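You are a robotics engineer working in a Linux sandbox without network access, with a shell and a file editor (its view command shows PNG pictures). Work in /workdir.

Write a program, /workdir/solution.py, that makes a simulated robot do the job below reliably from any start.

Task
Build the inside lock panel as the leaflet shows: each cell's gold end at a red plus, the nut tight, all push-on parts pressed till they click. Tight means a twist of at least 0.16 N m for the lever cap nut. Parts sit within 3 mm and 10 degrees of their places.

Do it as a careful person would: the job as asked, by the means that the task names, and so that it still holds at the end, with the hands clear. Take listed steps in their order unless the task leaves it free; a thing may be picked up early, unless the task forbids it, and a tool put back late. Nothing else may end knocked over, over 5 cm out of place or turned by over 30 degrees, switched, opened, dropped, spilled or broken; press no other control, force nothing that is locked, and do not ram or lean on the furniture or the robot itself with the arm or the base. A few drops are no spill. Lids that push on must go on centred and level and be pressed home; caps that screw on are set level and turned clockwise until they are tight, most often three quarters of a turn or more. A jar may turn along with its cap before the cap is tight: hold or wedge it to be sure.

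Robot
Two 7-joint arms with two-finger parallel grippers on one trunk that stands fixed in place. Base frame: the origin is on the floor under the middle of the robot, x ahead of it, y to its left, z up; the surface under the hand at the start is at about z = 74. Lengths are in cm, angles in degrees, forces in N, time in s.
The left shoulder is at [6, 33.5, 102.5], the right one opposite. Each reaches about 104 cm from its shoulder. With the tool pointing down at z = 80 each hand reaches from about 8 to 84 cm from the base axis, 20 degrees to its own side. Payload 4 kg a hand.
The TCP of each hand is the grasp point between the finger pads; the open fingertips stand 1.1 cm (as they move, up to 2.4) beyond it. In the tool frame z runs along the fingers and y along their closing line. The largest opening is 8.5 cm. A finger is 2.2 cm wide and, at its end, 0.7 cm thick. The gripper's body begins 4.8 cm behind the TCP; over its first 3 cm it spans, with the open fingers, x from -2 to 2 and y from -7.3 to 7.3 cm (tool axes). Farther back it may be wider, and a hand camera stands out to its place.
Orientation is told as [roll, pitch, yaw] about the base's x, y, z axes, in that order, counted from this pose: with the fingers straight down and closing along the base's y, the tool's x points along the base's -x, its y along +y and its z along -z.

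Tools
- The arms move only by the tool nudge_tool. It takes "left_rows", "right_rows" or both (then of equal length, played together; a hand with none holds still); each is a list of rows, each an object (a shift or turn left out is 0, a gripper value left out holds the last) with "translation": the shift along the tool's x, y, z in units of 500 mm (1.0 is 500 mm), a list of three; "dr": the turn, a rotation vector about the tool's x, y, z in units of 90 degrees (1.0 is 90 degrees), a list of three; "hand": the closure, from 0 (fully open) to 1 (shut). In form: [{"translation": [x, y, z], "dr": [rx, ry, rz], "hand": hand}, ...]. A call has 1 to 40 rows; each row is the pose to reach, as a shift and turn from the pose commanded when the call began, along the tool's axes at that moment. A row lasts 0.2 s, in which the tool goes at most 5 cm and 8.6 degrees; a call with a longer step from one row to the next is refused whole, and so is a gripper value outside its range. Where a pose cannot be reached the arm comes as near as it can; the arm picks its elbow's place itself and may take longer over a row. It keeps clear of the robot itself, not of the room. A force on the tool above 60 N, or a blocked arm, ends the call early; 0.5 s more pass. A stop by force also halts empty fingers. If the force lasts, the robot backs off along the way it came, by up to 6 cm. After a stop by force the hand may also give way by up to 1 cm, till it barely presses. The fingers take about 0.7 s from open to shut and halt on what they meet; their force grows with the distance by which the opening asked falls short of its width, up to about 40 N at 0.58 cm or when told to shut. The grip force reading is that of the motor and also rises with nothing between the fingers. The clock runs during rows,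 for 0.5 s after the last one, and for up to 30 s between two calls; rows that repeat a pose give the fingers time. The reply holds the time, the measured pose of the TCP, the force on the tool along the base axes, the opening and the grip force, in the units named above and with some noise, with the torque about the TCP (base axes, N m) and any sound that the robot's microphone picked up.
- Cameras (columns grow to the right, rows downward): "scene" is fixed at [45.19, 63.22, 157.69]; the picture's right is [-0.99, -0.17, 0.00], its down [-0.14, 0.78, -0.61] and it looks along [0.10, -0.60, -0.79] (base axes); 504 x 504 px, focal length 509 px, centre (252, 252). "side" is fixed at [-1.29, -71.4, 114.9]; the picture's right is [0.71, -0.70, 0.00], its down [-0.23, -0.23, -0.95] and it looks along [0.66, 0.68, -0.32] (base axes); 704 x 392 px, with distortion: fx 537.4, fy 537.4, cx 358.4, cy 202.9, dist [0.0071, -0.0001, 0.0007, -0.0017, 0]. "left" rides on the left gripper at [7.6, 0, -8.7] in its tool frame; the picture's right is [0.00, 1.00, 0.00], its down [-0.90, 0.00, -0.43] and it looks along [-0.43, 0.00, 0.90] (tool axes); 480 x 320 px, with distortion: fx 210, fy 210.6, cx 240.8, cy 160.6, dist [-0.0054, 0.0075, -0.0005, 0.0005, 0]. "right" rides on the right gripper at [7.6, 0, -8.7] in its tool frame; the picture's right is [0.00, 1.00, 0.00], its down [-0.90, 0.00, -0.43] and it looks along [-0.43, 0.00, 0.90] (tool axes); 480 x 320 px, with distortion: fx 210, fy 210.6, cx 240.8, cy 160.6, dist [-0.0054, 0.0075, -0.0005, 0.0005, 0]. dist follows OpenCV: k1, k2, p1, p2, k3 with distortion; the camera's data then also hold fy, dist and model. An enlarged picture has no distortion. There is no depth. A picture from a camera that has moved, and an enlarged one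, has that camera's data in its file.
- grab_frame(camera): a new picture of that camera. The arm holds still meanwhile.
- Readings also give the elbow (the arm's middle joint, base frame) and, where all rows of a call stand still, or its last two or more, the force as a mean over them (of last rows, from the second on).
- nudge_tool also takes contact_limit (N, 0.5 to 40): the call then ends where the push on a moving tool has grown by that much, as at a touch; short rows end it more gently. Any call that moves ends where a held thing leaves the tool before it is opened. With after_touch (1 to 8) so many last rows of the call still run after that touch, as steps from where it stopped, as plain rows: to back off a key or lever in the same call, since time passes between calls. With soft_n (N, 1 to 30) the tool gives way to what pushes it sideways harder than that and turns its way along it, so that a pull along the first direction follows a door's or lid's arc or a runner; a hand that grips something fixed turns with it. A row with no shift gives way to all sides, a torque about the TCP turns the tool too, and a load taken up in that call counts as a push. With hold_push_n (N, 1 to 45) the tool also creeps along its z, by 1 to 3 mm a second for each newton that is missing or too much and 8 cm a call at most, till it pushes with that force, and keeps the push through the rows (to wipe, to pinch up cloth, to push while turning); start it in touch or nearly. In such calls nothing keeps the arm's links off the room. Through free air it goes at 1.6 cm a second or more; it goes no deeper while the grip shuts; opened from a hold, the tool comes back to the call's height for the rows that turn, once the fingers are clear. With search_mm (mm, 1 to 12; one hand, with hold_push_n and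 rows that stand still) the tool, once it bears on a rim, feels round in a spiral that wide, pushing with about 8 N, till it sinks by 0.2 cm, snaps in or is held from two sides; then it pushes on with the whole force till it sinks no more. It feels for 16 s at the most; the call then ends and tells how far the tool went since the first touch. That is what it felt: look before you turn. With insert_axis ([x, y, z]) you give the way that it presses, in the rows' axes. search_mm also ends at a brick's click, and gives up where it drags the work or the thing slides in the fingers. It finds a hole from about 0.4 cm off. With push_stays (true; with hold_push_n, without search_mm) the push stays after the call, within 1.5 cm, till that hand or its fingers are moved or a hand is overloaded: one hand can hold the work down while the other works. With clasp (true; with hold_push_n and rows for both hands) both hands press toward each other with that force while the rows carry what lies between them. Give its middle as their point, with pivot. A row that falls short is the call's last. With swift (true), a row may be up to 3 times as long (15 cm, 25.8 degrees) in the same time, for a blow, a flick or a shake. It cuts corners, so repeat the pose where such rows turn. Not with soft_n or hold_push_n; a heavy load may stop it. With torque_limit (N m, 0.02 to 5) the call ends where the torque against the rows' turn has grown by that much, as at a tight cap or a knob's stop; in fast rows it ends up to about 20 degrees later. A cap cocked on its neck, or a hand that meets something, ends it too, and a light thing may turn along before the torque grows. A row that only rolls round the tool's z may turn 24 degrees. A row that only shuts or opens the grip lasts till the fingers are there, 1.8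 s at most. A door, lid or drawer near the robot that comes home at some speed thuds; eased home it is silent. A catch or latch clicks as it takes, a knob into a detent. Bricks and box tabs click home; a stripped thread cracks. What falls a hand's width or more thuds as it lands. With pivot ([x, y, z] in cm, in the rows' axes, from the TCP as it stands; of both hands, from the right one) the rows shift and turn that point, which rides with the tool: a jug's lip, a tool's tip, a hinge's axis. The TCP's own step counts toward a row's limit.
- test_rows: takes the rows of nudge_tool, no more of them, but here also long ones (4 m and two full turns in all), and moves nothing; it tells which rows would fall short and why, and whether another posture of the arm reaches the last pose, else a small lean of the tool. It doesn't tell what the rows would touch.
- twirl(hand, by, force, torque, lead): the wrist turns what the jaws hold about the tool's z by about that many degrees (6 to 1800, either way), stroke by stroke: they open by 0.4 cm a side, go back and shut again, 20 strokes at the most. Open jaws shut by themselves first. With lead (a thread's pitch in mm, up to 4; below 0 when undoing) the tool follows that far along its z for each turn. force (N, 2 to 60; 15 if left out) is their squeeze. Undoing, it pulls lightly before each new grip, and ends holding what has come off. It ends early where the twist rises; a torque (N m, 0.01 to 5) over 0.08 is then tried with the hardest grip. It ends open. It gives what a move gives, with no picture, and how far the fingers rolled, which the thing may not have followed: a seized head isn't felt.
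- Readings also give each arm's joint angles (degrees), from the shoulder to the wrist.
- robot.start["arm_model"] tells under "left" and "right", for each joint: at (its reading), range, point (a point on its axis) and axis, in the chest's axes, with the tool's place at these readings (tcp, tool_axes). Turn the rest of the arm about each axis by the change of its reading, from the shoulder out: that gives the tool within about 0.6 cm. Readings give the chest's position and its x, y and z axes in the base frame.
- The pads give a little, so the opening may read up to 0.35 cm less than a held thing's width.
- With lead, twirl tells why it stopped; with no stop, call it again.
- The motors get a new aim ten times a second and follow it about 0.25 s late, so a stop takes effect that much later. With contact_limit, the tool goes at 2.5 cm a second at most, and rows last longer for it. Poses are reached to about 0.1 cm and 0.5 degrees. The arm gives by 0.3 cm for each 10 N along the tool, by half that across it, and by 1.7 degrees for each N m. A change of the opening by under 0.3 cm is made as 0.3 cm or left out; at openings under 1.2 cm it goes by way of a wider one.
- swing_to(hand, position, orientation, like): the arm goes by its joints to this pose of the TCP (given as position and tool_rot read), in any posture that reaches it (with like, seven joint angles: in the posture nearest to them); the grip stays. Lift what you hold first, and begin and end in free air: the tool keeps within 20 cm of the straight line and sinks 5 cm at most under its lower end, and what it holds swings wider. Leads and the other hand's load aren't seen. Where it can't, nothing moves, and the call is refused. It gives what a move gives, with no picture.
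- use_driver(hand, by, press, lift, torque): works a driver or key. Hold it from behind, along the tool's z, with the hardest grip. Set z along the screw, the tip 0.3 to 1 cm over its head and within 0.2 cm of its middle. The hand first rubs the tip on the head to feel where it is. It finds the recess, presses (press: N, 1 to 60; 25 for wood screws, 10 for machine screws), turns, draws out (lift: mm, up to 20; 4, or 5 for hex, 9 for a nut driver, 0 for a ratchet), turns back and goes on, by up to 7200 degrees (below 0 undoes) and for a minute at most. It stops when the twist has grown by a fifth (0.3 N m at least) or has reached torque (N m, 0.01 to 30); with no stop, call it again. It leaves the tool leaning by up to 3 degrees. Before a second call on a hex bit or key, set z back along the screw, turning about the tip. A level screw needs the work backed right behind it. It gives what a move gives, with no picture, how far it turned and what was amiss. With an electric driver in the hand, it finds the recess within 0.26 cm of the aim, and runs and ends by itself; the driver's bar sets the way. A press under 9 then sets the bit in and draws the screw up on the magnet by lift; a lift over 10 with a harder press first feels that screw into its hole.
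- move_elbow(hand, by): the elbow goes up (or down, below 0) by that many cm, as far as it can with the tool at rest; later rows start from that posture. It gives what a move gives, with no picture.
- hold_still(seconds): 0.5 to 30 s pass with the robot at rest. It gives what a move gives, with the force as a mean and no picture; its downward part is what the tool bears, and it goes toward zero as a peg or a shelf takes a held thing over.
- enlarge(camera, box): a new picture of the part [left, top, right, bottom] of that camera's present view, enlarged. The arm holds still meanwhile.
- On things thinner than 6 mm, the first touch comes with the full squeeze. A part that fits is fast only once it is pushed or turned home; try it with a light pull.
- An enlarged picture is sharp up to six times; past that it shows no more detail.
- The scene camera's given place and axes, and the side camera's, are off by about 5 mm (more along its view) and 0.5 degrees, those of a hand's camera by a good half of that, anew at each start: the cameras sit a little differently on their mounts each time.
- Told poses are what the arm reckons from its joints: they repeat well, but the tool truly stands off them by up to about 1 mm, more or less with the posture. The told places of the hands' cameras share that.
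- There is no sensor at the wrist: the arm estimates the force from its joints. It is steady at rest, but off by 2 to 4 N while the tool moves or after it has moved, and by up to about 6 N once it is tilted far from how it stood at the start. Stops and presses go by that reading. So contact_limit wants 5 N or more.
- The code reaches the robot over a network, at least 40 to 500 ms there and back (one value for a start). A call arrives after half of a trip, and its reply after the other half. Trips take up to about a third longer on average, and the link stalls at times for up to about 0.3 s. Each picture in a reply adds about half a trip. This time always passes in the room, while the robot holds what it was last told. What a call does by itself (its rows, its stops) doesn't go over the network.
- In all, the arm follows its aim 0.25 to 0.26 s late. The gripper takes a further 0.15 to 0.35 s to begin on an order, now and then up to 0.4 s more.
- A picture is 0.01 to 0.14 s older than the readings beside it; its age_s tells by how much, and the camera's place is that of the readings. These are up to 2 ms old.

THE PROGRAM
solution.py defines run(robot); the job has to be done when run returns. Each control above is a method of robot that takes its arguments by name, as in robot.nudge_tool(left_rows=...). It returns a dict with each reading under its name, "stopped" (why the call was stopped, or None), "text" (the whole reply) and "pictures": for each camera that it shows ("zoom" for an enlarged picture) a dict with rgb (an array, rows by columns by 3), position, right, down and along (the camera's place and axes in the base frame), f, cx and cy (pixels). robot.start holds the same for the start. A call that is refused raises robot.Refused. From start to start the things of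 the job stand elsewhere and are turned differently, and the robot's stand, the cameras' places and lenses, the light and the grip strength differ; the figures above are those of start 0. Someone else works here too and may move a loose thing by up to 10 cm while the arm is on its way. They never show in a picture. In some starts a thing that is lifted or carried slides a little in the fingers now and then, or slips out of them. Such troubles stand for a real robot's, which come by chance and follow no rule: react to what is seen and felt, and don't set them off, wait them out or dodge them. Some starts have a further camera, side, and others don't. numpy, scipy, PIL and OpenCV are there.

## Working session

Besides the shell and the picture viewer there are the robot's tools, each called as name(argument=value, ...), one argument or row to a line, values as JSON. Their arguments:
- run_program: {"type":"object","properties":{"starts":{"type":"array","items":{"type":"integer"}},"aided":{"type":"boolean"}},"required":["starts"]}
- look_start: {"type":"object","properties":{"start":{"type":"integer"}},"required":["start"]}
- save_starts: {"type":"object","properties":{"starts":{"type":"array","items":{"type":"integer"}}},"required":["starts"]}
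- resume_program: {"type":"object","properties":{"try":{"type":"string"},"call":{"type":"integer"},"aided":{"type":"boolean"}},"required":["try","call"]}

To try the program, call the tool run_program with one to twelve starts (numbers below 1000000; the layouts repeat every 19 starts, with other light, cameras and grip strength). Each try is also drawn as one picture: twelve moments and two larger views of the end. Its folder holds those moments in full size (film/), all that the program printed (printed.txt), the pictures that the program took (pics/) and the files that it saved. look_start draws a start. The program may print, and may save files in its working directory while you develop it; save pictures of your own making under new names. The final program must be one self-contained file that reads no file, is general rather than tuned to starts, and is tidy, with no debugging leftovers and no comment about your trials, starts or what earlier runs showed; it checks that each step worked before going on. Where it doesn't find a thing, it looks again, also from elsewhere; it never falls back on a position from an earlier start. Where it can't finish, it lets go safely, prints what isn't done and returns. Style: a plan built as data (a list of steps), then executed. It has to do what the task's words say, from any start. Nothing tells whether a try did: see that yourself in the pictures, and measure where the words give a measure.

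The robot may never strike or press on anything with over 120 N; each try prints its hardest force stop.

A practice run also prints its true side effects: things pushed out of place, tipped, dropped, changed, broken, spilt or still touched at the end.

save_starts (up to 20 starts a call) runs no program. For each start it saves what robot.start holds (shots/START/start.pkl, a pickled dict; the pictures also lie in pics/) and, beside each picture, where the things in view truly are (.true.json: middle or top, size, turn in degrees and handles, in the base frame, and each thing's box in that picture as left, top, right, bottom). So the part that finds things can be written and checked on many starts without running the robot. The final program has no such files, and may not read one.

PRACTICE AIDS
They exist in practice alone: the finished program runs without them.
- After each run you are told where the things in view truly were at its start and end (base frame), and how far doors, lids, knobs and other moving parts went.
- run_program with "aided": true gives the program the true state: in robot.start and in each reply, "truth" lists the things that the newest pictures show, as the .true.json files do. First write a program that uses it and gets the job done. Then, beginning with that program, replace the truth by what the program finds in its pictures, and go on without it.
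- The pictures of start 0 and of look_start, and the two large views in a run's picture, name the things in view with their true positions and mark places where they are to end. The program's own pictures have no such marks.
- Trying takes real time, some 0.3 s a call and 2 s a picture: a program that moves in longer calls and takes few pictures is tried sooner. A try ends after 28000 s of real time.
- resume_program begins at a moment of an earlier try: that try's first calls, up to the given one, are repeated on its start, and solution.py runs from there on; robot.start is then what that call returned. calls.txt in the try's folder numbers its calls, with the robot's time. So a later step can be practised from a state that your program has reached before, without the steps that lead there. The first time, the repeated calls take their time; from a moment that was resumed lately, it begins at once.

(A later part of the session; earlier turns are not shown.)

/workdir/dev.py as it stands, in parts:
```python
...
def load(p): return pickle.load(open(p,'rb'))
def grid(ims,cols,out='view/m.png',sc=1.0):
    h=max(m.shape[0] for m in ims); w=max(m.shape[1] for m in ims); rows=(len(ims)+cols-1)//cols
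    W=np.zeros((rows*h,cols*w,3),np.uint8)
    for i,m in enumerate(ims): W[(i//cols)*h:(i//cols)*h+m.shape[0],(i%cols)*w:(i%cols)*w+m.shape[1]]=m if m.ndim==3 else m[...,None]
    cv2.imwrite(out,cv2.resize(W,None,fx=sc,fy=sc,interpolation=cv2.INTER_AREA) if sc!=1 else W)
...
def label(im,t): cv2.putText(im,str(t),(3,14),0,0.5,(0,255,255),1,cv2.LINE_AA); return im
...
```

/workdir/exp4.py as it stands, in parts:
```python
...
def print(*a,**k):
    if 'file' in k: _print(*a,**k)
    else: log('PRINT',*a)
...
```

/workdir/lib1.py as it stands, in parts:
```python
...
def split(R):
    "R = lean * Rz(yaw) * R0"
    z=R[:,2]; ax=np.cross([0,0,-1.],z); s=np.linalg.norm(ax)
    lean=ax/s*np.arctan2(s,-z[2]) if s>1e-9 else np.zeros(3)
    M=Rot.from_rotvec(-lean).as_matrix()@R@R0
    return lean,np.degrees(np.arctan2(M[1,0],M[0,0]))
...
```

run_program(
  starts=[172,176,177,178,179,180,181,182,183,184,185],
)

```text
start 172: the program ran to its end; ended at 1445 s after 724 calls; force stops 0; side effects: none; picture: runs/053_start172/film.png
truly, at the start (base frame, cm): large trim ring middle [48.0, 29.3, 74.4], turned -72.0 degrees; medium trim ring middle [50.0, 39.0, 74.4], turned 8.0 degrees; small trim ring middle [68.7, -5.2, 74.4], turned -87.0 degrees; paddle lever middle [63.6, 20.1, 75.2], turned 87.0 degrees; battery cell middle [41.4, -17.8, 74.7], turned 154.0 degrees; battery cell middle [59.0, -33.1, 74.7], turned 11.0 degrees; battery cell middle [41.0, -40.8, 75.1], turned 87.0 degrees; battery cell middle [54.1, -42.5, 74.7], turned 39.0 degrees; lever cap nut middle [81.7, 26.4, 74.7], turned -125.0 degrees; turn piece middle [43.6, 13.9, 75.0], turned -121.0 degrees; privacy button middle [49.4, -18.6, 74.8], turned -46.0 degrees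; lamp lens middle [68.9, -14.4, 74.6], turned 104.0 degrees; radio module middle [71.5, 2.5, 74.5], turned -69.0 degrees; cell bay cover middle [70.0, -27.5, 74.6], turned -118.0 degrees; cell rest middle [46.1, -37.4, 74.5], turned -91.0 degrees; inside panel shell middle [59.0, -5.0, 78.1], turned -90.0 degrees
truly, at the end (base frame, cm): large trim ring middle [59.0, -3.7, 77.9], turned -152.0 degrees; medium trim ring middle [59.1, 1.9, 77.9], turned -92.0 degrees; small trim ring middle [59.2, 6.7, 77.9], turned -27.0 degrees; paddle lever middle [54.7, -3.6, 79.5], turned -91.0 degrees; battery cell middle [59.0, -17.7, 76.6], turned -91.0 degrees; battery cell middle [59.0, -19.6, 76.6], turned 90.0 degrees; battery cell middle [59.0, -14.0, 76.6], turned -90.0 degrees; battery cell middle [59.0, -15.9, 76.6], turned 90.0 degrees; lever cap nut middle [59.0, -3.7, 81.4], turned 152.0 degrees; turn piece middle [59.1, 1.9, 79.4], turned -91.0 degrees; privacy button middle [59.1, 6.7, 79.1], turned -46.0 degrees; lamp lens middle [59.1, 10.2, 78.2], turned -177.0 degrees; radio module middle [59.0, -10.7, 76.7], turned -92.0 degrees; cell bay cover middle [58.9, -14.5, 77.9], turned -90.0 degrees; cell rest middle [46.1, -37.4, 74.5], turned -91.0 degrees

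start 176: the program ran to its end; ended at 1523 s after 754 calls; force stops 0; side effects: none; picture: runs/053_start176/film.png
truly, at the start (base frame, cm): large trim ring middle [71.7, 42.8, 74.4], turned 172.0 degrees; medium trim ring middle [52.1, 30.4, 74.4], turned 12.0 degrees; small trim ring middle [62.5, 25.7, 74.4], turned 141.0 degrees; paddle lever middle [46.1, 42.6, 75.2], turned -95.0 degrees; battery cell middle [46.3, -23.0, 75.3], turned 61.0 degrees; battery cell middle [41.9, -28.9, 75.0], turned -100.0 degrees; battery cell middle [41.7, -37.1, 74.7], turned -11.0 degrees; battery cell middle [56.4, -47.7, 74.7], turned 12.0 degrees; lever cap nut middle [47.8, 21.9, 74.7], turned -155.0 degrees; turn piece middle [44.5, 34.7, 75.0], turned 106.0 degrees; privacy button middle [54.0, -23.2, 74.8], turned 15.0 degrees; lamp lens middle [69.9, -7.8, 74.6], turned -106.0 degrees; radio module middle [49.9, -9.8, 74.5], turned -1.0 degrees; cell bay cover middle [64.9, -35.9, 74.6], turned -25.0 degrees; inside panel shell middle [59.0, 0.0, 78.1], turned -90.0 degrees; cell rest middle [47.5, -32.0, 74.5], turned -90.0 degrees
truly, at the end (base frame, cm): large trim ring middle [59.0, 1.2, 77.9], turned 11.0 degrees; medium trim ring middle [59.1, 6.8, 77.9], turned -69.0 degrees; small trim ring middle [59.1, 11.6, 77.9], turned 60.0 degrees; paddle lever middle [54.7, 1.2, 79.5], turned -91.0 degrees; battery cell middle [59.0, -11.0, 76.6], turned 89.0 degrees; battery cell middle [59.0, -12.8, 76.6], turned -90.0 degrees; battery cell middle [59.0, -9.2, 76.6], turned -91.0 degrees; battery cell middle [59.0, -14.7, 76.6], turned 89.0 degrees; lever cap nut middle [59.0, 1.2, 81.4], turned 111.0 degrees; turn piece middle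 [59.1, 6.8, 79.4], turned 89.0 degrees; privacy button middle [59.1, 11.6, 79.1], turned 75.0 degrees; lamp lens middle [59.1, 15.1, 78.2], turned -146.0 degrees; radio module middle [59.0, -5.8, 76.7], turned -90.0 degrees; cell bay cover middle [58.9, -9.6, 77.9], turned 90.0 degrees; cell rest middle [47.5, -32.0, 74.5], turned -90.0 degrees
Trouble: the cell is not where it was seen.

start 177: the program ran to its end; ended at 1615 s after 765 calls; force stops 0; side effects: none; picture: runs/053_start177/film.png
truly, at the start (base frame, cm): large trim ring middle [54.3, 25.6, 74.4], turned 142.0 degrees; medium trim ring middle [59.1, 44.6, 74.4], turned -145.0 degrees; small trim ring middle [47.1, 13.7, 74.4], turned 154.0 degrees; paddle lever middle [71.2, 36.1, 75.2], turned -139.0 degrees; battery cell middle [52.8, -8.8, 74.7], turned 66.0 degrees; battery cell middle [52.5, -29.7, 75.3], turned -90.0 degrees; battery cell middle [52.9, -37.3, 75.3], turned 178.0 degrees; battery cell middle [60.8, -44.9, 74.7], turned -179.0 degrees; lever cap nut middle [49.5, 8.2, 74.7], turned -152.0 degrees; turn piece middle [80.9, 7.6, 75.0], turned -88.0 degrees; privacy button middle [55.8, -3.2, 74.8], turned 37.0 degrees; lamp lens middle [54.7, -17.9, 74.6], turned 168.0 degrees; radio module middle [49.4, -17.7, 74.5], turned 8.0 degrees; cell bay cover middle [74.8, -32.1, 74.6], turned -147.0 degrees; cell rest middle [52.5, -32.0, 74.5], turned -90.0 degrees; inside panel shell middle [64.0, 0.0, 78.1], turned -90.0 degrees
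truly, at the end (base frame, cm): large trim ring middle [64.0, 1.2, 77.9], turned 21.0 degrees; medium trim ring middle [64.0, 6.8, 77.9], turned 115.0 degrees; small trim ring middle [64.0, 11.6, 77.9], turned 94.0 degrees; paddle lever middle [59.7, 1.3, 79.5], turned -91.0 degrees; battery cell middle [64.0, -9.1, 76.6], turned -90.0 degrees; battery cell middle [64.0, -14.6, 76.6], turned 90.0 degrees; battery cell middle [64.0, -12.7, 76.6], turned -90.0 degrees; battery cell middle [64.0, -10.9, 76.6], turned 90.0 degrees; lever cap nut middle [64.0, 1.3, 81.4], turned 133.0 degrees; turn piece middle [64.0, 6.9, 79.4], turned -91.0 degrees; privacy button middle [64.0, 11.7, 79.1], turned -45.0 degrees; lamp lens middle [64.0, 15.2, 78.2], turned 109.0 degrees; radio module middle [63.9, -5.7, 76.7], turned -89.0 degrees; cell bay cover middle [63.9, -9.5, 77.9], turned -90.0 degrees; cell rest middle [52.5, -32.0, 74.5], turned -90.0 degrees

start 178: the program ran to its end; ended at 1915 s after 1003 calls; force stops 0; side effects: none; picture: runs/053_start178/film.png
truly, at the start (base frame, cm): large trim ring middle [38.8, 43.7, 74.4], turned -112.0 degrees; medium trim ring middle [50.9, 31.3, 74.4], turned 170.0 degrees; small trim ring middle [69.2, 17.9, 74.4], turned -61.0 degrees; paddle lever middle [57.3, 43.5, 75.2], turned 118.0 degrees; battery cell middle [39.2, -14.4, 74.7], turned -129.0 degrees; battery cell middle [36.5, -30.5, 75.0], turned 109.0 degrees; battery cell middle [34.6, -39.8, 74.7], turned -152.0 degrees; battery cell middle [42.8, -43.3, 75.1], turned 166.0 degrees; lever cap nut middle [56.2, 24.1, 74.7], turned -16.0 degrees; turn piece middle [66.7, 34.7, 75.0], turned -81.0 degrees; privacy button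 middle [38.3, 4.9, 74.8], turned -134.0 degrees; lamp lens middle [43.7, 3.4, 74.6], turned 170.0 degrees; radio module middle [69.6, -4.6, 74.5], turned 175.0 degrees; cell bay cover middle [66.7, -27.3, 74.6], turned -147.0 degrees; inside panel shell middle [54.0, 0.0, 78.1], turned -90.0 degrees; cell rest middle [42.4, -32.8, 74.5], turned -89.0 degrees
truly, at the end (base frame, cm): large trim ring middle [54.0, 1.1, 77.9], turned 104.0 degrees; medium trim ring middle [54.0, 6.7, 77.9], turned 90.0 degrees; small trim ring middle [54.1, 11.5, 77.9], turned -102.0 degrees; paddle lever middle [49.7, 1.2, 79.5], turned -91.0 degrees; battery cell middle [54.0, -12.9, 76.6], turned -91.0 degrees; battery cell middle [54.0, -11.0, 76.6], turned 90.0 degrees; battery cell middle [54.0, -14.6, 76.6], turned 89.0 degrees; battery cell middle [54.0, -9.2, 76.6], turned -90.0 degrees; lever cap nut middle [54.0, 1.2, 81.4], turned -128.0 degrees; turn piece middle [54.0, 6.8, 79.4], turned -91.0 degrees; privacy button middle [54.0, 11.6, 79.1], turned -99.0 degrees; lamp lens middle [54.1, 15.1, 78.2], turned 109.0 degrees; radio module middle [53.9, -5.8, 76.7], turned -89.0 degrees; cell bay cover middle [53.9, -9.6, 77.9], turned -90.0 degrees; cell rest middle [42.4, -32.8, 74.5], turned -89.0 degrees
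Trouble: the radio module is not where it was seen.
Trouble: the right hand was stopped on its way: stopped (right hand): the held thing left the tool; the commanded pose is now the measured one.
Trouble: the left hand was stopped on its way: stopped (left hand): the held thing left the tool; the commanded pose is now the measured one.

start 179: the program ran to its end; ended at 1969 s after 909 calls; force stops 0; side effects: none; picture: runs/053_start179/film.png
truly, at the start (base frame, cm): large trim ring middle [49.0, 45.9, 74.4], turned 173.0 degrees; medium trim ring middle [39.0, 33.7, 74.4], turned 172.0 degrees; small trim ring middle [33.3, 9.9, 74.4], turned 62.0 degrees; paddle lever middle [65.7, 39.1, 75.2], turned 175.0 degrees; battery cell middle [57.2, -18.1, 74.7], turned 158.0 degrees; battery cell middle [41.2, -22.1, 75.0], turned -52.0 degrees; battery cell middle [48.1, -21.3, 74.7], turned 23.0 degrees; battery cell middle [39.3, -40.5, 74.7], turned -62.0 degrees; lever cap nut middle [58.2, 25.4, 74.7], turned 106.0 degrees; turn piece middle [36.1, 4.1, 75.0], turned -104.0 degrees; privacy button middle [41.9, 20.6, 74.8], turned 35.0 degrees; lamp lens middle [34.0, 31.2, 74.6], turned 118.0 degrees; radio module middle [35.6, 16.4, 74.5], turned -9.0 degrees; cell bay cover middle [57.7, -30.1, 74.6], turned -80.0 degrees; inside panel shell middle [49.0, 5.0, 78.1], turned -90.0 degrees; cell rest middle [35.8, -24.1, 74.5], turned -89.0 degrees
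truly, at the end (base frame, cm): large trim ring middle [49.0, 6.2, 77.9], turned 93.0 degrees; medium trim ring middle [49.0, 11.8, 77.9], turned 72.0 degrees; small trim ring middle [49.1, 16.6, 77.9], turned -178.0 degrees; paddle lever middle [44.7, 6.3, 79.5], turned -91.0 degrees; battery cell middle [49.0, -4.2, 76.6], turned -90.0 degrees; battery cell middle [49.0, -7.7, 76.6], turned -91.0 degrees; battery cell middle [49.0, -6.0, 76.6], turned 89.0 degrees; battery cell middle [49.0, -9.6, 76.6], turned 89.0 degrees; lever cap nut middle [49.0, 6.2, 81.4], turned -58.0 degrees; turn piece middle [49.1, 11.8, 79.4], turned 89.0 degrees; privacy button middle [49.1, 16.6, 79.1], turned 124.0 degrees; lamp lens middle [49.1, 20.1, 78.2], turned -22.0 degrees; radio module middle [49.0, -0.8, 76.7], turned -90.0 degrees; cell bay cover middle [48.9, -4.6, 77.9], turned 90.0 degrees; cell rest middle [35.8, -24.1, 74.5], turned -89.0 degrees
Trouble: the left hand was stopped on its way: stopped (left hand): the held thing left the tool; the commanded pose is now the measured one.
Trouble: the turn piece does not go onto its seat.
Trouble: the left hand was stopped on its way: stopped (left hand): the held thing left the tool; the commanded pose is now the measured one.

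start 180: the program ran to its end; ended at 1546 s after 793 calls; force stops 0; side effects: none; picture: runs/053_start180/film.png
truly, at the start (base frame, cm): large trim ring middle [47.6, 42.9, 74.4], turned 55.0 degrees; medium trim ring middle [27.3, 38.2, 74.4], turned -87.0 degrees; small trim ring middle [55.3, 39.3, 74.4], turned -18.0 degrees; paddle lever middle [56.2, 28.2, 75.2], turned 15.0 degrees; battery cell middle [33.8, -9.4, 74.7], turned 96.0 degrees; battery cell middle [25.3, -15.8, 74.7], turned 160.0 degrees; battery cell middle [42.1, -14.9, 74.7], turned -126.0 degrees; battery cell middle [28.5, -35.5, 74.7], turned 23.0 degrees; lever cap nut middle [43.4, 34.0, 74.7], turned 24.0 degrees; turn piece middle [32.1, -7.4, 75.0], turned 42.0 degrees; privacy button middle [27.4, 15.1, 74.8], turned -162.0 degrees; lamp lens middle [52.3, -0.7, 74.6], turned -126.0 degrees; radio module middle [26.6, 4.4, 74.5], turned -108.0 degrees; cell bay cover middle [55.8, -23.7, 74.6], turned -78.0 degrees; trim ring carton middle [82.0, 60.0, 79.0], turned -93.0 degrees; inside panel shell middle [44.0, 10.0, 78.1], turned -90.0 degrees
truly, at the end (base frame, cm): large trim ring middle [44.0, 11.3, 77.9], turned -5.0 degrees; medium trim ring middle [44.1, 16.9, 77.9], turned -127.0 degrees; small trim ring middle [44.1, 21.6, 77.9], turned -98.0 degrees; paddle lever middle [39.7, 11.4, 79.5], turned -91.0 degrees; battery cell middle [44.0, 0.9, 76.6], turned 90.0 degrees; battery cell middle [44.0, -0.9, 76.6], turned 90.0 degrees; battery cell middle [44.0, -4.6, 76.6], turned 89.0 degrees; battery cell middle [44.0, -2.8, 76.6], turned -90.0 degrees; lever cap nut middle [44.0, 11.3, 81.4], turned -34.0 degrees; turn piece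 middle [44.1, 16.9, 79.4], turned 89.0 degrees; privacy button middle [44.1, 21.7, 79.1], turned -164.0 degrees; lamp lens middle [44.1, 25.2, 78.2], turned 154.0 degrees; radio module middle [44.0, 4.3, 76.7], turned -90.0 degrees; cell bay cover middle [43.9, 0.5, 77.9], turned -90.0 degrees; cell rest middle [32.5, -22.0, 74.5], turned -90.0 degrees
Trouble: the cell bay cover is not where it was seen.

start 181: the program ran to its end; ended at 1451 s after 783 calls; force stops 0; side effects: none; picture: runs/053_start181/film.png
truly, at the start (base frame, cm): large trim ring middle [41.3, -9.8, 74.4], turned 19.0 degrees; medium trim ring middle [48.9, 15.5, 74.4], turned 78.0 degrees; small trim ring middle [46.6, 29.8, 74.4], turned 151.0 degrees; paddle lever middle [60.4, 16.4, 75.2], turned 4.0 degrees; battery cell middle [40.9, -27.6, 74.7], turned -83.0 degrees; battery cell middle [34.7, -36.9, 74.7], turned 136.0 degrees; battery cell middle [42.9, -41.7, 75.3], turned 169.0 degrees; battery cell middle [48.7, -36.2, 74.7], turned 80.0 degrees; lever cap nut middle [63.7, -6.9, 74.7], turned 150.0 degrees; turn piece middle [65.2, 26.4, 75.0], turned 7.0 degrees; privacy button middle [40.6, 22.9, 74.8], turned -95.0 degrees; lamp lens middle [43.9, -0.4, 74.6], turned -99.0 degrees; radio module middle [37.8, -22.1, 74.5], turned 88.0 degrees; cell bay cover middle [60.4, -40.5, 74.6], turned -32.0 degrees; inside panel shell middle [54.0, -10.0, 78.1], turned -90.0 degrees; cell rest middle [42.5, -42.0, 74.5], turned -90.0 degrees
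truly, at the end (base frame, cm): large trim ring middle [54.0, -8.8, 77.9], turned -37.0 degrees; medium trim ring middle [54.0, -3.2, 77.9], turned 17.0 degrees; small trim ring middle [54.0, 1.7, 77.9], turned 72.0 degrees; paddle lever middle [49.7, -8.7, 79.5], turned -91.0 degrees; battery cell middle [54.0, -21.0, 76.6], turned 90.0 degrees; battery cell middle [54.0, -19.2, 76.6], turned -90.0 degrees; battery cell middle [53.9, -24.6, 76.6], turned 90.0 degrees; battery cell middle [54.0, -22.8, 76.6], turned -90.0 degrees; lever cap nut middle [54.0, -8.8, 81.4], turned -86.0 degrees; turn piece middle [54.0, -3.2, 79.4], turned -90.0 degrees; privacy button middle [54.0, 1.6, 79.1], turned -56.0 degrees; lamp lens middle [54.0, 5.1, 78.2], turned -59.0 degrees; radio module middle [53.9, -15.8, 76.7], turned -91.0 degrees; cell bay cover middle [53.9, -19.6, 77.9], turned 90.0 degrees; cell rest middle [42.5, -42.0, 74.5], turned -90.0 degrees

start 182: the program ran to its end; ended at 1356 s after 747 calls; force stops 0; side effects: none; picture: runs/053_start182/film.png
truly, at the start (base frame, cm): large trim ring middle [51.1, 38.4, 74.4], turned 72.0 degrees; medium trim ring middle [42.4, 27.8, 74.4], turned 16.0 degrees; small trim ring middle [52.6, 14.3, 74.4], turned -45.0 degrees; paddle lever middle [68.0, 20.3, 75.2], turned 18.0 degrees; battery cell middle [44.8, -27.7, 74.7], turned -172.0 degrees; battery cell middle [40.3, -35.9, 74.7], turned 71.0 degrees; battery cell middle [40.1, -45.2, 74.7], turned -63.0 degrees; battery cell middle [46.5, -56.5, 74.7], turned -90.0 degrees; lever cap nut middle [70.4, 11.0, 74.7], turned -1.0 degrees; turn piece middle [48.8, -14.1, 75.0], turned -128.0 degrees; privacy button middle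 [44.6, 18.1, 74.8], turned 90.0 degrees; lamp lens middle [42.3, -15.5, 74.6], turned -11.0 degrees; radio module middle [47.2, -21.2, 74.5], turned -133.0 degrees; cell bay cover middle [69.7, -27.0, 74.6], turned -97.0 degrees; inside panel shell middle [59.0, -10.0, 78.1], turned -90.0 degrees; cell rest middle [47.5, -42.0, 74.5], turned -90.0 degrees
truly, at the end (base frame, cm): large trim ring middle [59.1, -8.7, 77.9], turned 32.0 degrees; medium trim ring middle [59.1, -3.1, 77.9], turned -65.0 degrees; small trim ring middle [59.2, 1.7, 77.9], turned -105.0 degrees; paddle lever middle [54.7, -8.6, 79.5], turned -91.0 degrees; battery cell middle [59.0, -19.0, 76.6], turned -90.0 degrees; battery cell middle [59.0, -21.0, 76.6], turned 89.0 degrees; battery cell middle [59.0, -22.7, 76.6], turned -90.0 degrees; battery cell middle [58.9, -24.6, 76.6], turned 89.0 degrees; lever cap nut middle [59.0, -8.7, 81.4], turned -88.0 degrees; turn piece middle [59.1, -3.1, 79.4], turned -91.0 degrees; privacy button middle [59.1, 1.7, 79.1], turned 129.0 degrees; lamp lens middle [59.1, 5.2, 78.2], turned -51.0 degrees; radio module middle [59.0, -15.7, 76.7], turned -92.0 degrees; cell bay cover middle [58.9, -19.5, 77.9], turned -90.0 degrees; cell rest middle [47.5, -42.0, 74.5], turned -90.0 degrees
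Trouble: the large trim ring is not where it was seen.

start 183: the program ran to its end; ended at 1403 s after 765 calls; force stops 0; side effects: none; picture: runs/053_start183/film.png
truly, at the start (base frame, cm): large trim ring middle [43.9, 32.6, 74.4], turned -78.0 degrees; medium trim ring middle [42.7, 39.8, 74.4], turned 114.0 degrees; small trim ring middle [42.2, 21.4, 74.4], turned -121.0 degrees; paddle lever middle [72.0, 28.0, 75.2], turned 165.0 degrees; battery cell middle [46.8, -19.6, 74.7], turned 43.0 degrees; battery cell middle [55.9, -24.9, 74.7], turned 85.0 degrees; battery cell middle [51.4, -39.5, 75.3], turned -99.0 degrees; battery cell middle [42.6, -36.9, 74.7], turned -153.0 degrees; lever cap nut middle [53.2, 31.4, 74.7], turned 121.0 degrees; turn piece middle [70.8, 3.9, 75.0], turned 164.0 degrees; privacy button middle [67.5, -2.5, 74.8], turned -105.0 degrees; lamp lens middle [38.5, 3.7, 74.6], turned 164.0 degrees; radio module middle [71.7, -12.6, 74.5], turned 109.0 degrees; cell bay cover middle [71.0, -28.4, 74.6], turned -61.0 degrees; cell rest middle [51.8, -37.2, 74.5], turned -99.0 degrees; inside panel shell middle [59.0, -5.0, 78.1], turned -90.0 degrees
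truly, at the end (base frame, cm): large trim ring middle [59.0, -3.8, 77.9], turned -138.0 degrees; medium trim ring middle [59.1, 1.8, 77.9], turned 13.0 degrees; small trim ring middle [59.1, 6.6, 77.9], turned 159.0 degrees; paddle lever middle [54.7, -3.8, 79.5], turned -91.0 degrees; battery cell middle [59.0, -14.2, 76.6], turned -90.0 degrees; battery cell middle [59.0, -19.7, 76.6], turned -91.0 degrees; battery cell middle [59.0, -17.9, 76.6], turned -91.0 degrees; battery cell middle [59.0, -16.0, 76.6], turned 90.0 degrees; lever cap nut middle [59.0, -3.8, 81.4], turned 27.0 degrees; turn piece middle [59.1, 1.8, 79.4], turned 90.0 degrees; privacy button middle [59.1, 6.6, 79.1], turned 14.0 degrees; lamp lens middle [59.1, 10.1, 78.2], turned 164.0 degrees; radio module middle [59.0, -10.8, 76.7], turned -89.0 degrees; cell bay cover middle [58.9, -14.6, 77.9], turned 90.0 degrees; cell rest middle [51.8, -37.2, 74.5], turned -99.0 degrees
Trouble: the cell is not where it was seen.

start 184: the program ran to its end; ended at 1648 s after 871 calls; force stops 0; side effects: none; picture: runs/053_start184/film.png
truly, at the start (base frame, cm): large trim ring middle [75.6, 12.1, 74.4], turned 29.0 degrees; medium trim ring middle [49.4, 18.3, 74.4], turned -116.0 degrees; small trim ring middle [47.3, 27.9, 74.4], turned -57.0 degrees; paddle lever middle [58.9, 22.8, 75.2], turned 146.0 degrees; battery cell middle [59.9, -28.5, 74.7], turned 31.0 degrees; battery cell middle [52.5, -34.7, 75.3], turned -90.0 degrees; battery cell middle [63.4, -37.9, 74.7], turned -107.0 degrees; battery cell middle [57.7, -56.3, 74.7], turned -41.0 degrees; lever cap nut middle [77.6, 3.6, 74.7], turned 66.0 degrees; turn piece middle [76.1, -10.9, 75.0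], turned -149.0 degrees; privacy button middle [52.4, -1.4, 74.8], turned -163.0 degrees; lamp lens middle [45.7, -36.8, 74.6], turned -152.0 degrees; radio module middle [44.4, -44.6, 74.5], turned -49.0 degrees; cell bay cover middle [76.7, -37.5, 74.6], turned -37.0 degrees; inside panel shell middle [64.0, -5.0, 78.1], turned -90.0 degrees; cell rest middle [52.5, -37.0, 74.5], turned -90.0 degrees
truly, at the end (base frame, cm): large trim ring middle [64.0, -3.9, 77.9], turned 68.0 degrees; medium trim ring middle [64.1, 1.7, 77.9], turned 164.0 degrees; small trim ring middle [64.1, 6.6, 77.9], turned -138.0 degrees; paddle lever middle [59.7, -3.8, 79.5], turned -91.0 degrees; battery cell middle [64.0, -14.2, 76.6], turned 90.0 degrees; battery cell middle [64.0, -19.7, 76.6], turned 90.0 degrees; battery cell middle [64.0, -16.0, 76.6], turned 90.0 degrees; battery cell middle [64.0, -17.8, 76.6], turned -90.0 degrees; lever cap nut middle [64.0, -3.8, 81.4], turned 90.0 degrees; turn piece middle [64.1, 1.8, 79.4], turned -90.0 degrees; privacy button middle [64.1, 6.6, 79.1], turned 137.0 degrees; lamp lens middle [64.1, 10.1, 78.2], turned -153.0 degrees; radio module middle [64.0, -10.8, 76.7], turned -89.0 degrees; cell bay cover middle [63.9, -14.6, 77.9], turned 90.0 degrees; cell rest middle [52.5, -37.0, 74.5], turned -90.0 degrees
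Trouble: the medium trim ring is not where it was seen.
Trouble: the fingers did not close on the turn piece.

start 185: the program ran to its end; ended at 1517 s after 743 calls; force stops 0; side effects: none; picture: runs/053_start185/film.png
truly, at the start (base frame, cm): large trim ring middle [41.1, -6.3, 74.4], turned 119.0 degrees; medium trim ring middle [47.5, 31.5, 74.4], turned -116.0 degrees; small trim ring middle [54.1, 15.3, 74.4], turned 75.0 degrees; paddle lever middle [63.2, 9.2, 75.2], turned -166.0 degrees; battery cell middle [41.5, -19.6, 74.7], turned 30.0 degrees; battery cell middle [37.7, -32.9, 75.3], turned -81.0 degrees; battery cell middle [39.9, -42.1, 75.3], turned -90.0 degrees; battery cell middle [50.9, -55.1, 74.7], turned -129.0 degrees; lever cap nut middle [53.7, 21.2, 74.7], turned 81.0 degrees; turn piece middle [41.1, 6.2, 75.0], turned -112.0 degrees; privacy button middle [66.8, -12.8, 74.8], turned -97.0 degrees; lamp lens middle [64.4, -4.8, 74.6], turned 86.0 degrees; radio module middle [66.5, -21.1, 74.5], turned 78.0 degrees; cell bay cover middle [52.4, -43.5, 74.6], turned 167.0 degrees; cell rest middle [39.9, -39.8, 74.5], turned -90.0 degrees; inside panel shell middle [54.0, -10.0, 78.1], turned -90.0 degrees
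truly, at the end (base frame, cm): large trim ring middle [54.0, -8.8, 77.9], turned 78.0 degrees; medium trim ring middle [54.1, -3.3, 77.9], turned 163.0 degrees; small trim ring middle [54.1, 1.5, 77.9], turned 14.0 degrees; paddle lever middle [49.7, -8.7, 79.5], turned -91.0 degrees; battery cell middle [54.0, -21.0, 76.6], turned -91.0 degrees; battery cell middle [54.0, -19.2, 76.6], turned -90.0 degrees; battery cell middle [54.0, -24.6, 76.6], turned 90.0 degrees; battery cell middle [54.0, -22.8, 76.6], turned -91.0 degrees; lever cap nut middle [54.0, -8.8, 81.4], turned -14.0 degrees; turn piece middle [54.1, -3.2, 79.4], turned -90.0 degrees; privacy button middle [54.1, 1.6, 79.1], turned 62.0 degrees; lamp lens middle [54.1, 5.1, 78.2], turned 148.0 degrees; radio module middle [54.0, -15.8, 76.7], turned -89.0 degrees; cell bay cover middle [53.9, -19.6, 77.9], turned -91.0 degrees; cell rest middle [39.9, -39.8, 74.5], turned -90.0 degrees
Trouble: the right hand was stopped on its way: stopped (right hand): the held thing left the tool; the commanded pose is now the measured one.
```

```bash
cd /workdir; cmp solution.py /tmp/sol_053.py && echo same; cat pol.py; ./py pol.py 053 176:59:0 177:64:0 178:54:0 179:49:5 180:44:10 181:54:-10 182:59:-10 183:59:-5 184:64:-5 185:54:-10 172:59:-5; cp view/m.png view/pol053.png; for s in 172 176 177 178 179 180 181 182 183 184 185; do echo "$s thud $(grep -ci thud runs/053_start$s/calls.txt) click $(grep -ci click runs/053_start$s/calls.txt) crack $(grep -ci crack runs/053_start$s/calls.txt) twirl $(grep -c twirl runs/053_start$s/calls.txt)"; done; ls runs/053_start179; sed -n 1,6p runs/053_start179/calls.txt | cut -c1-200
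```

```text
same
# pol.py RUN start:x:y ... : the bay from above, empty and just before the cover goes on
import sys,json,glob,os,cv2,numpy as np
def lab(im,t): cv2.putText(im,str(t),(3,14),0,0.5,(0,255,255),1,cv2.LINE_AA); return im
def rect(f,c,z):
    j=json.load(open(f[:-3]+'json')); im=cv2.imread(f); s=24
    ys,xs=np.meshgrid(np.arange(-4.6,4.6,1/s),np.arange(-3.6,3.6,1/s),indexing='ij')
    P=np.stack([c[0]+xs,c[1]-11.9-ys,0*xs+z],-1)-j['position']
    d=P@j['along']; u=j['f']*(P@j['right'])/d+j['cx']; v=j['f']*(P@j['down'])/d+j['cy']
    return cv2.remap(im,u.astype(np.float32),v.astype(np.float32),cv2.INTER_CUBIC)
run=sys.argv[1]; cols=[]
for a in sys.argv[2:]:
    s,x,y=a.split(':'); c=np.array([float(x),float(y),77.5])
    fs=sorted(glob.glob(f'runs/{run}_start{s}/pics/*_zoom.png'),key=lambda f:int(os.path.basename(f).split('_')[0]))
    ov=[]
    for f in fs:
        j=json.load(open(f[:-3]+'json')); d=c-j['position']
        if abs(np.linalg.norm(d)-30)<0.4 and abs(j['along']@d/np.linalg.norm(d)-0.964)<0.006 and j['f']<420: ov.append(f)
    if 'V' in os.environ: print(s,[os.path.basename(f)[:3] for f in ov])
    cols.append(np.vstack([lab(rect(ov[0],c,76.2),s),max((rect(f,c,77.0) for f in ov),key=lambda m:((m[...,1]>1.4*m[...,2].astype(float)+10)&(m[...,1]>m[...,0])).sum())]))
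rows=[np.hstack(cols[i:i+5]+[0*cols[0]]*(5-len(cols[i:i+5]))) for i in range(0,len(cols),5)]
cv2.imwrite('view/m.png',np.vstack(rows))
172 thud 0 click 0 crack 0 twirl 4
176 thud 0 click 0 crack 0 twirl 4
177 thud 0 click 0 crack 0 twirl 4
178 thud 0 click 0 crack 0 twirl 4
179 thud 0 click 0 crack 0 twirl 4
180 thud 0 click 0 crack 0 twirl 4
181 thud 0 click 0 crack 0 twirl 4
182 thud 0 click 0 crack 0 twirl 4
183 thud 0 click 0 crack 0 twirl 4
184 thud 0 click 0 crack 0 twirl 4
185 thud 0 click 0 crack 0 twirl 4
calls.txt
film
film.png
pics
printed.txt
solution.py
1 1.3 s nudge_tool
2 2.8 s nudge_tool
3 16.1 s swing_to
4 21.7 s swing_to
5 22.0 s enlarge
6 24.1 s swing_to
```

View /workdir/view/pol053.png

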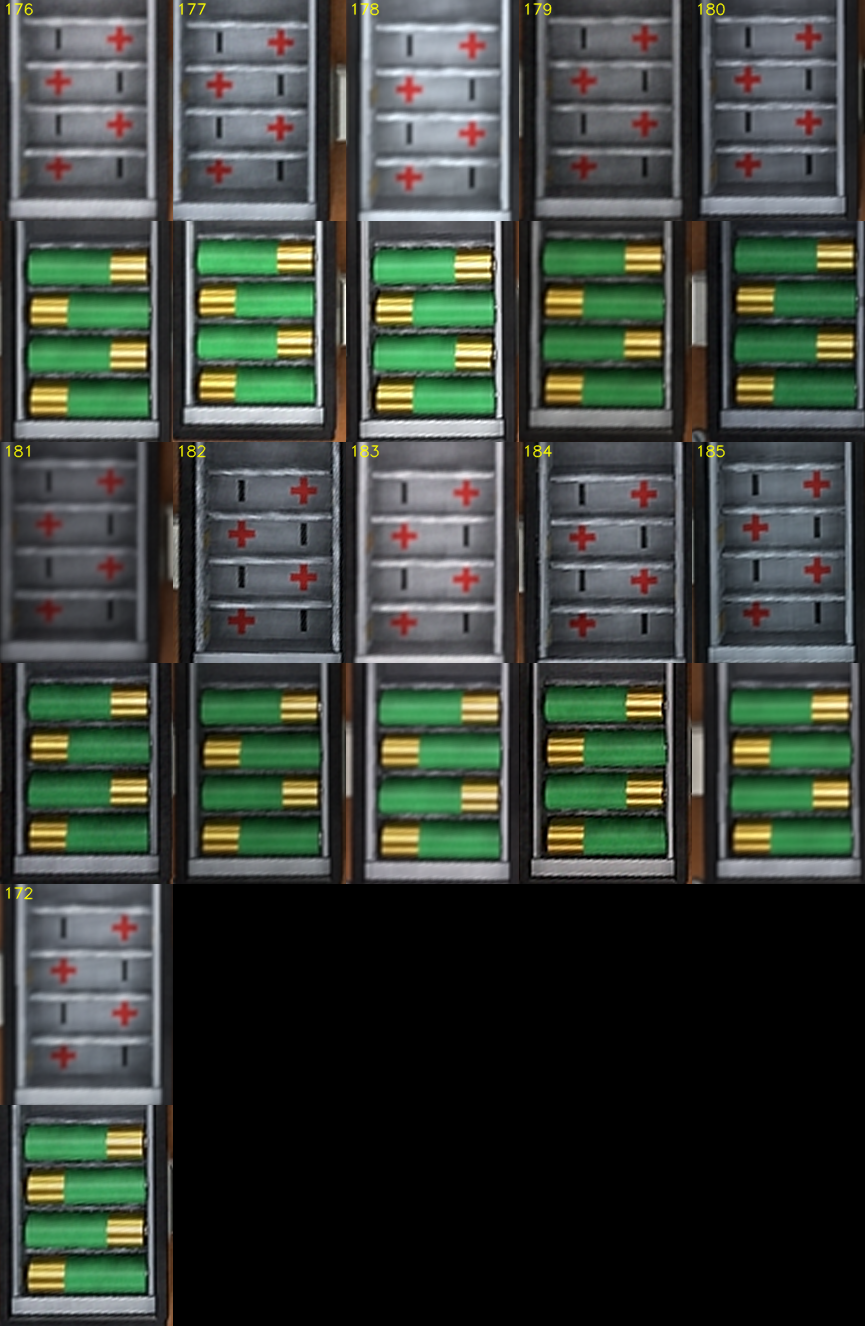

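View /workdir/runs/053_start179/film.png

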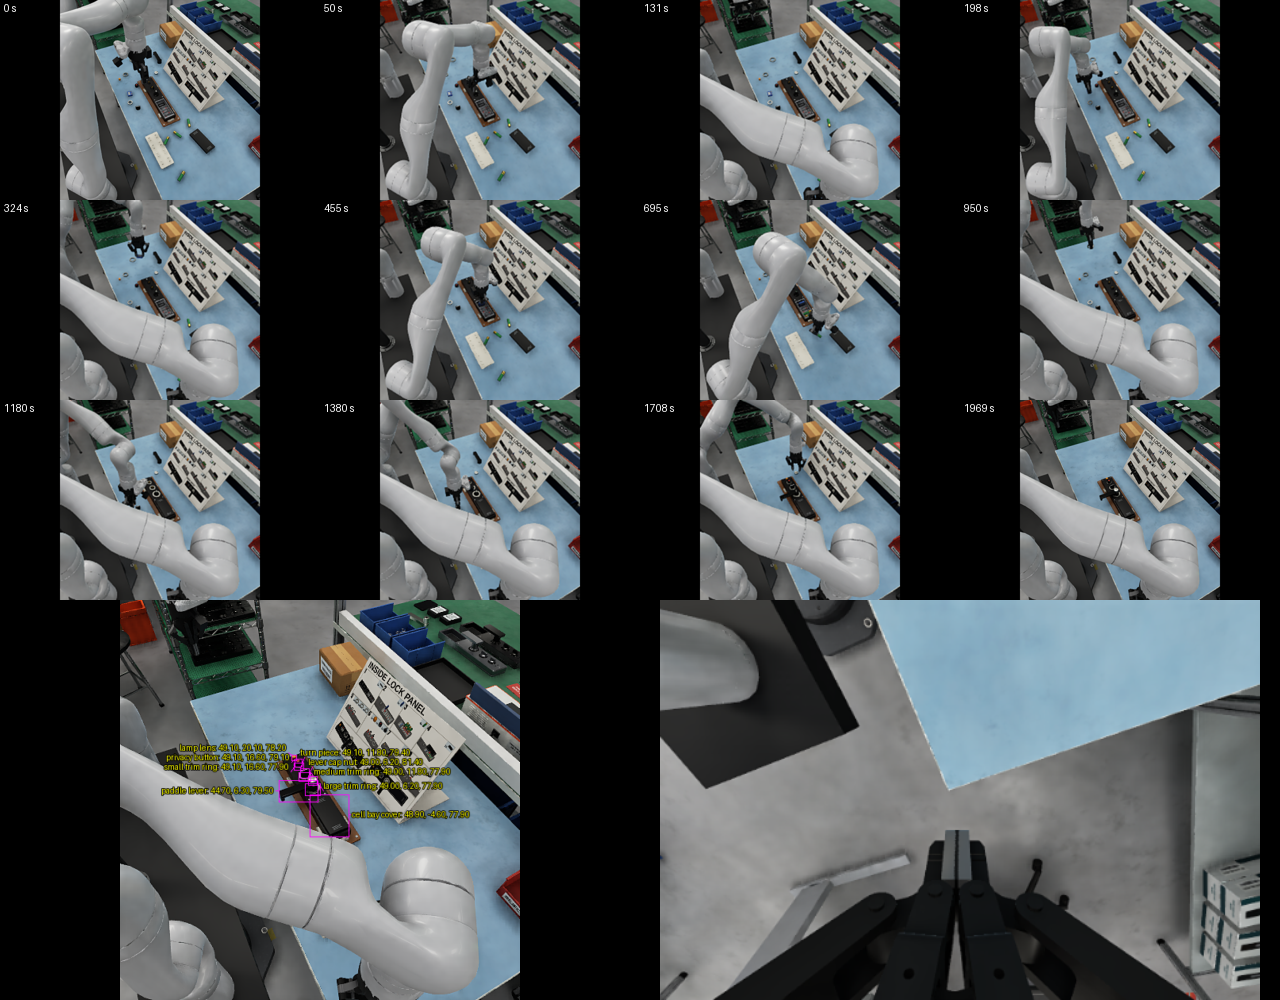

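```bash
cd /workdir; cat > t053.py <<'EOF'
from dev import *
import json
def near(run,pts,r):
    out=[]
    for f in sorted(glob.glob(f'runs/{run}/pics/*_zoom.png'),key=lambda f:int(os.path.basename(f).split('_')[0])):
        j=json.load(open(f[:-3]+'json')); im=cv2.imread(f); h,w=im.shape[:2]
        ray=np.array(j['along'])+np.array(j['right'])*(w/2-j['cx'])/j['f']+np.array(j['down'])*(h/2-j['cy'])/j['f']
        n=int(os.path.basename(f).split('_')[0])
        for p in pts:
            q=np.array(j['position'])+ray*(p[2]-j['position'][2])/ray[2]
            if np.hypot(*(q-p)[:2])<r and j['f']>500: out.append((n,im)); break
    return out
a=near('053_start184',[np.array([76.1,-10.9,75])],2.5); print([n for n,_ in a])
b=[x for x in near('053_start179',[np.array([49,11.8,81]),np.array([49,11.8,84])],2.0) if x[0]>640]; print([n for n,_ in b])
c=near('053_start172',[np.array([43.6,13.9,75])],2.0); print([n for n,_ in c])
ims=[label(im,f'184:{n}') for n,im in a[:10]]+[label(im,f'179:{n}') for n,im in b[:10]]+[label(im,f'172:{n}') for n,im in c[:5]]
grid(ims,5,sc=0.62)
EOF
./py t053.py; grep -n -i "open(\|imwrite\|pickle\|truth\|debug\|TODO\|start [0-9]\|trial" solution.py; sed -n 1,25p solution.py; python -m pyflakes solution.py 2>&1 | head
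```

```text
[732, 737, 742, 749, 751, 754, 759, 762]
[766, 780, 798, 840]
[631, 633, 636, 641]
"""Build the inside lock panel: radio module, cells, cover, trim rings, controls, lever and nut.

Lengths are in cm, angles in degrees, forces in N. A pose is a 4 x 4 matrix.
"""
import itertools
import math
from dataclasses import dataclass, field
from functools import cached_property

import cv2
import numpy as np
from scipy.spatial.transform import Rotation

X, Y, Z = np.eye(3)


class Trouble(Exception):
    """A step did not work."""


# ---------------------------------------------------------------- geometry

def turn(axis, degrees):
    T = np.eye(4)
    T[:3, :3] = Rotation.from_rotvec(np.asarray(axis, float) * degrees, degrees=True).as_matrix()
python3.13: No module named pyflakes
```

View /workdir/view/m.png

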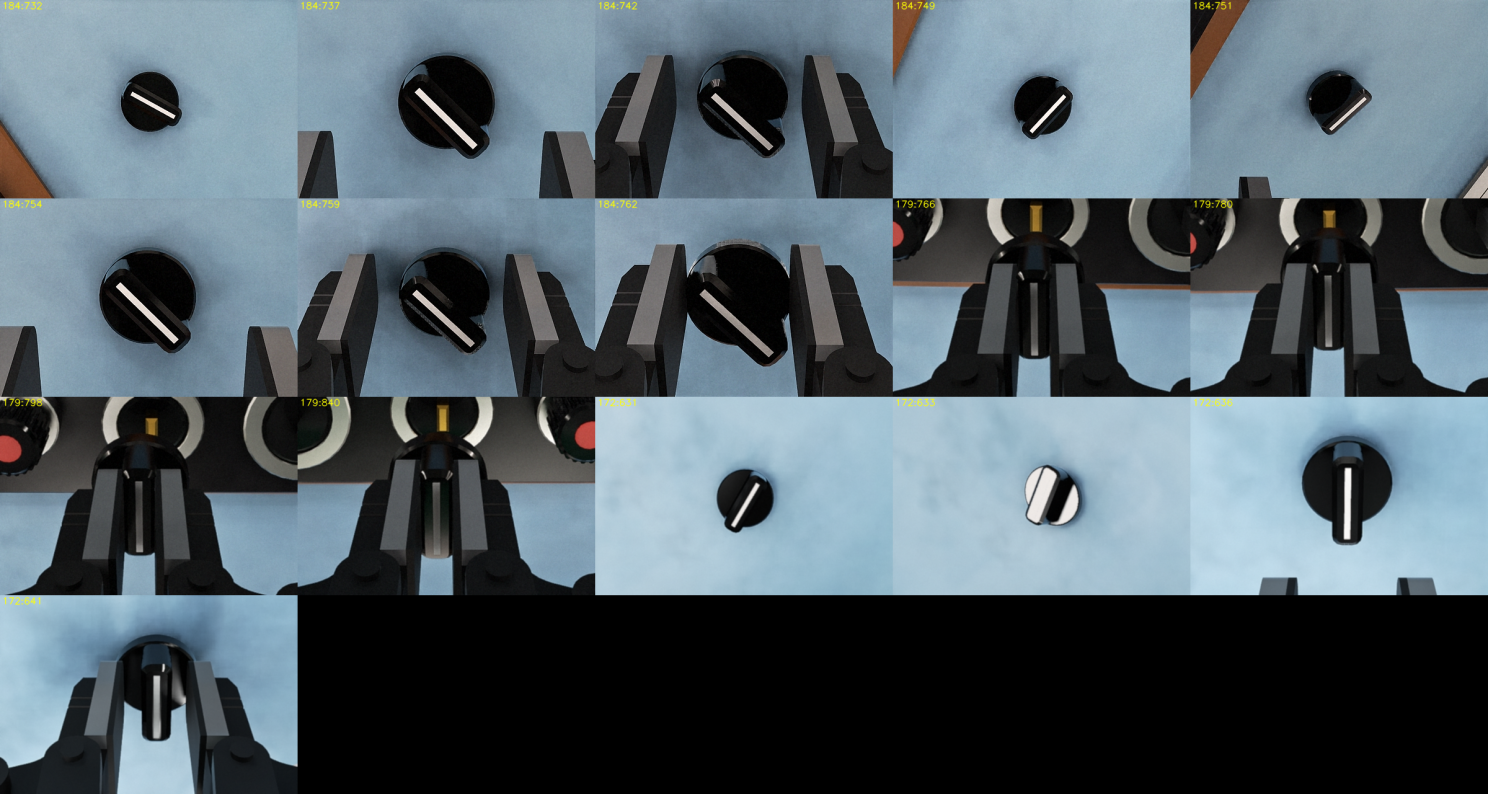

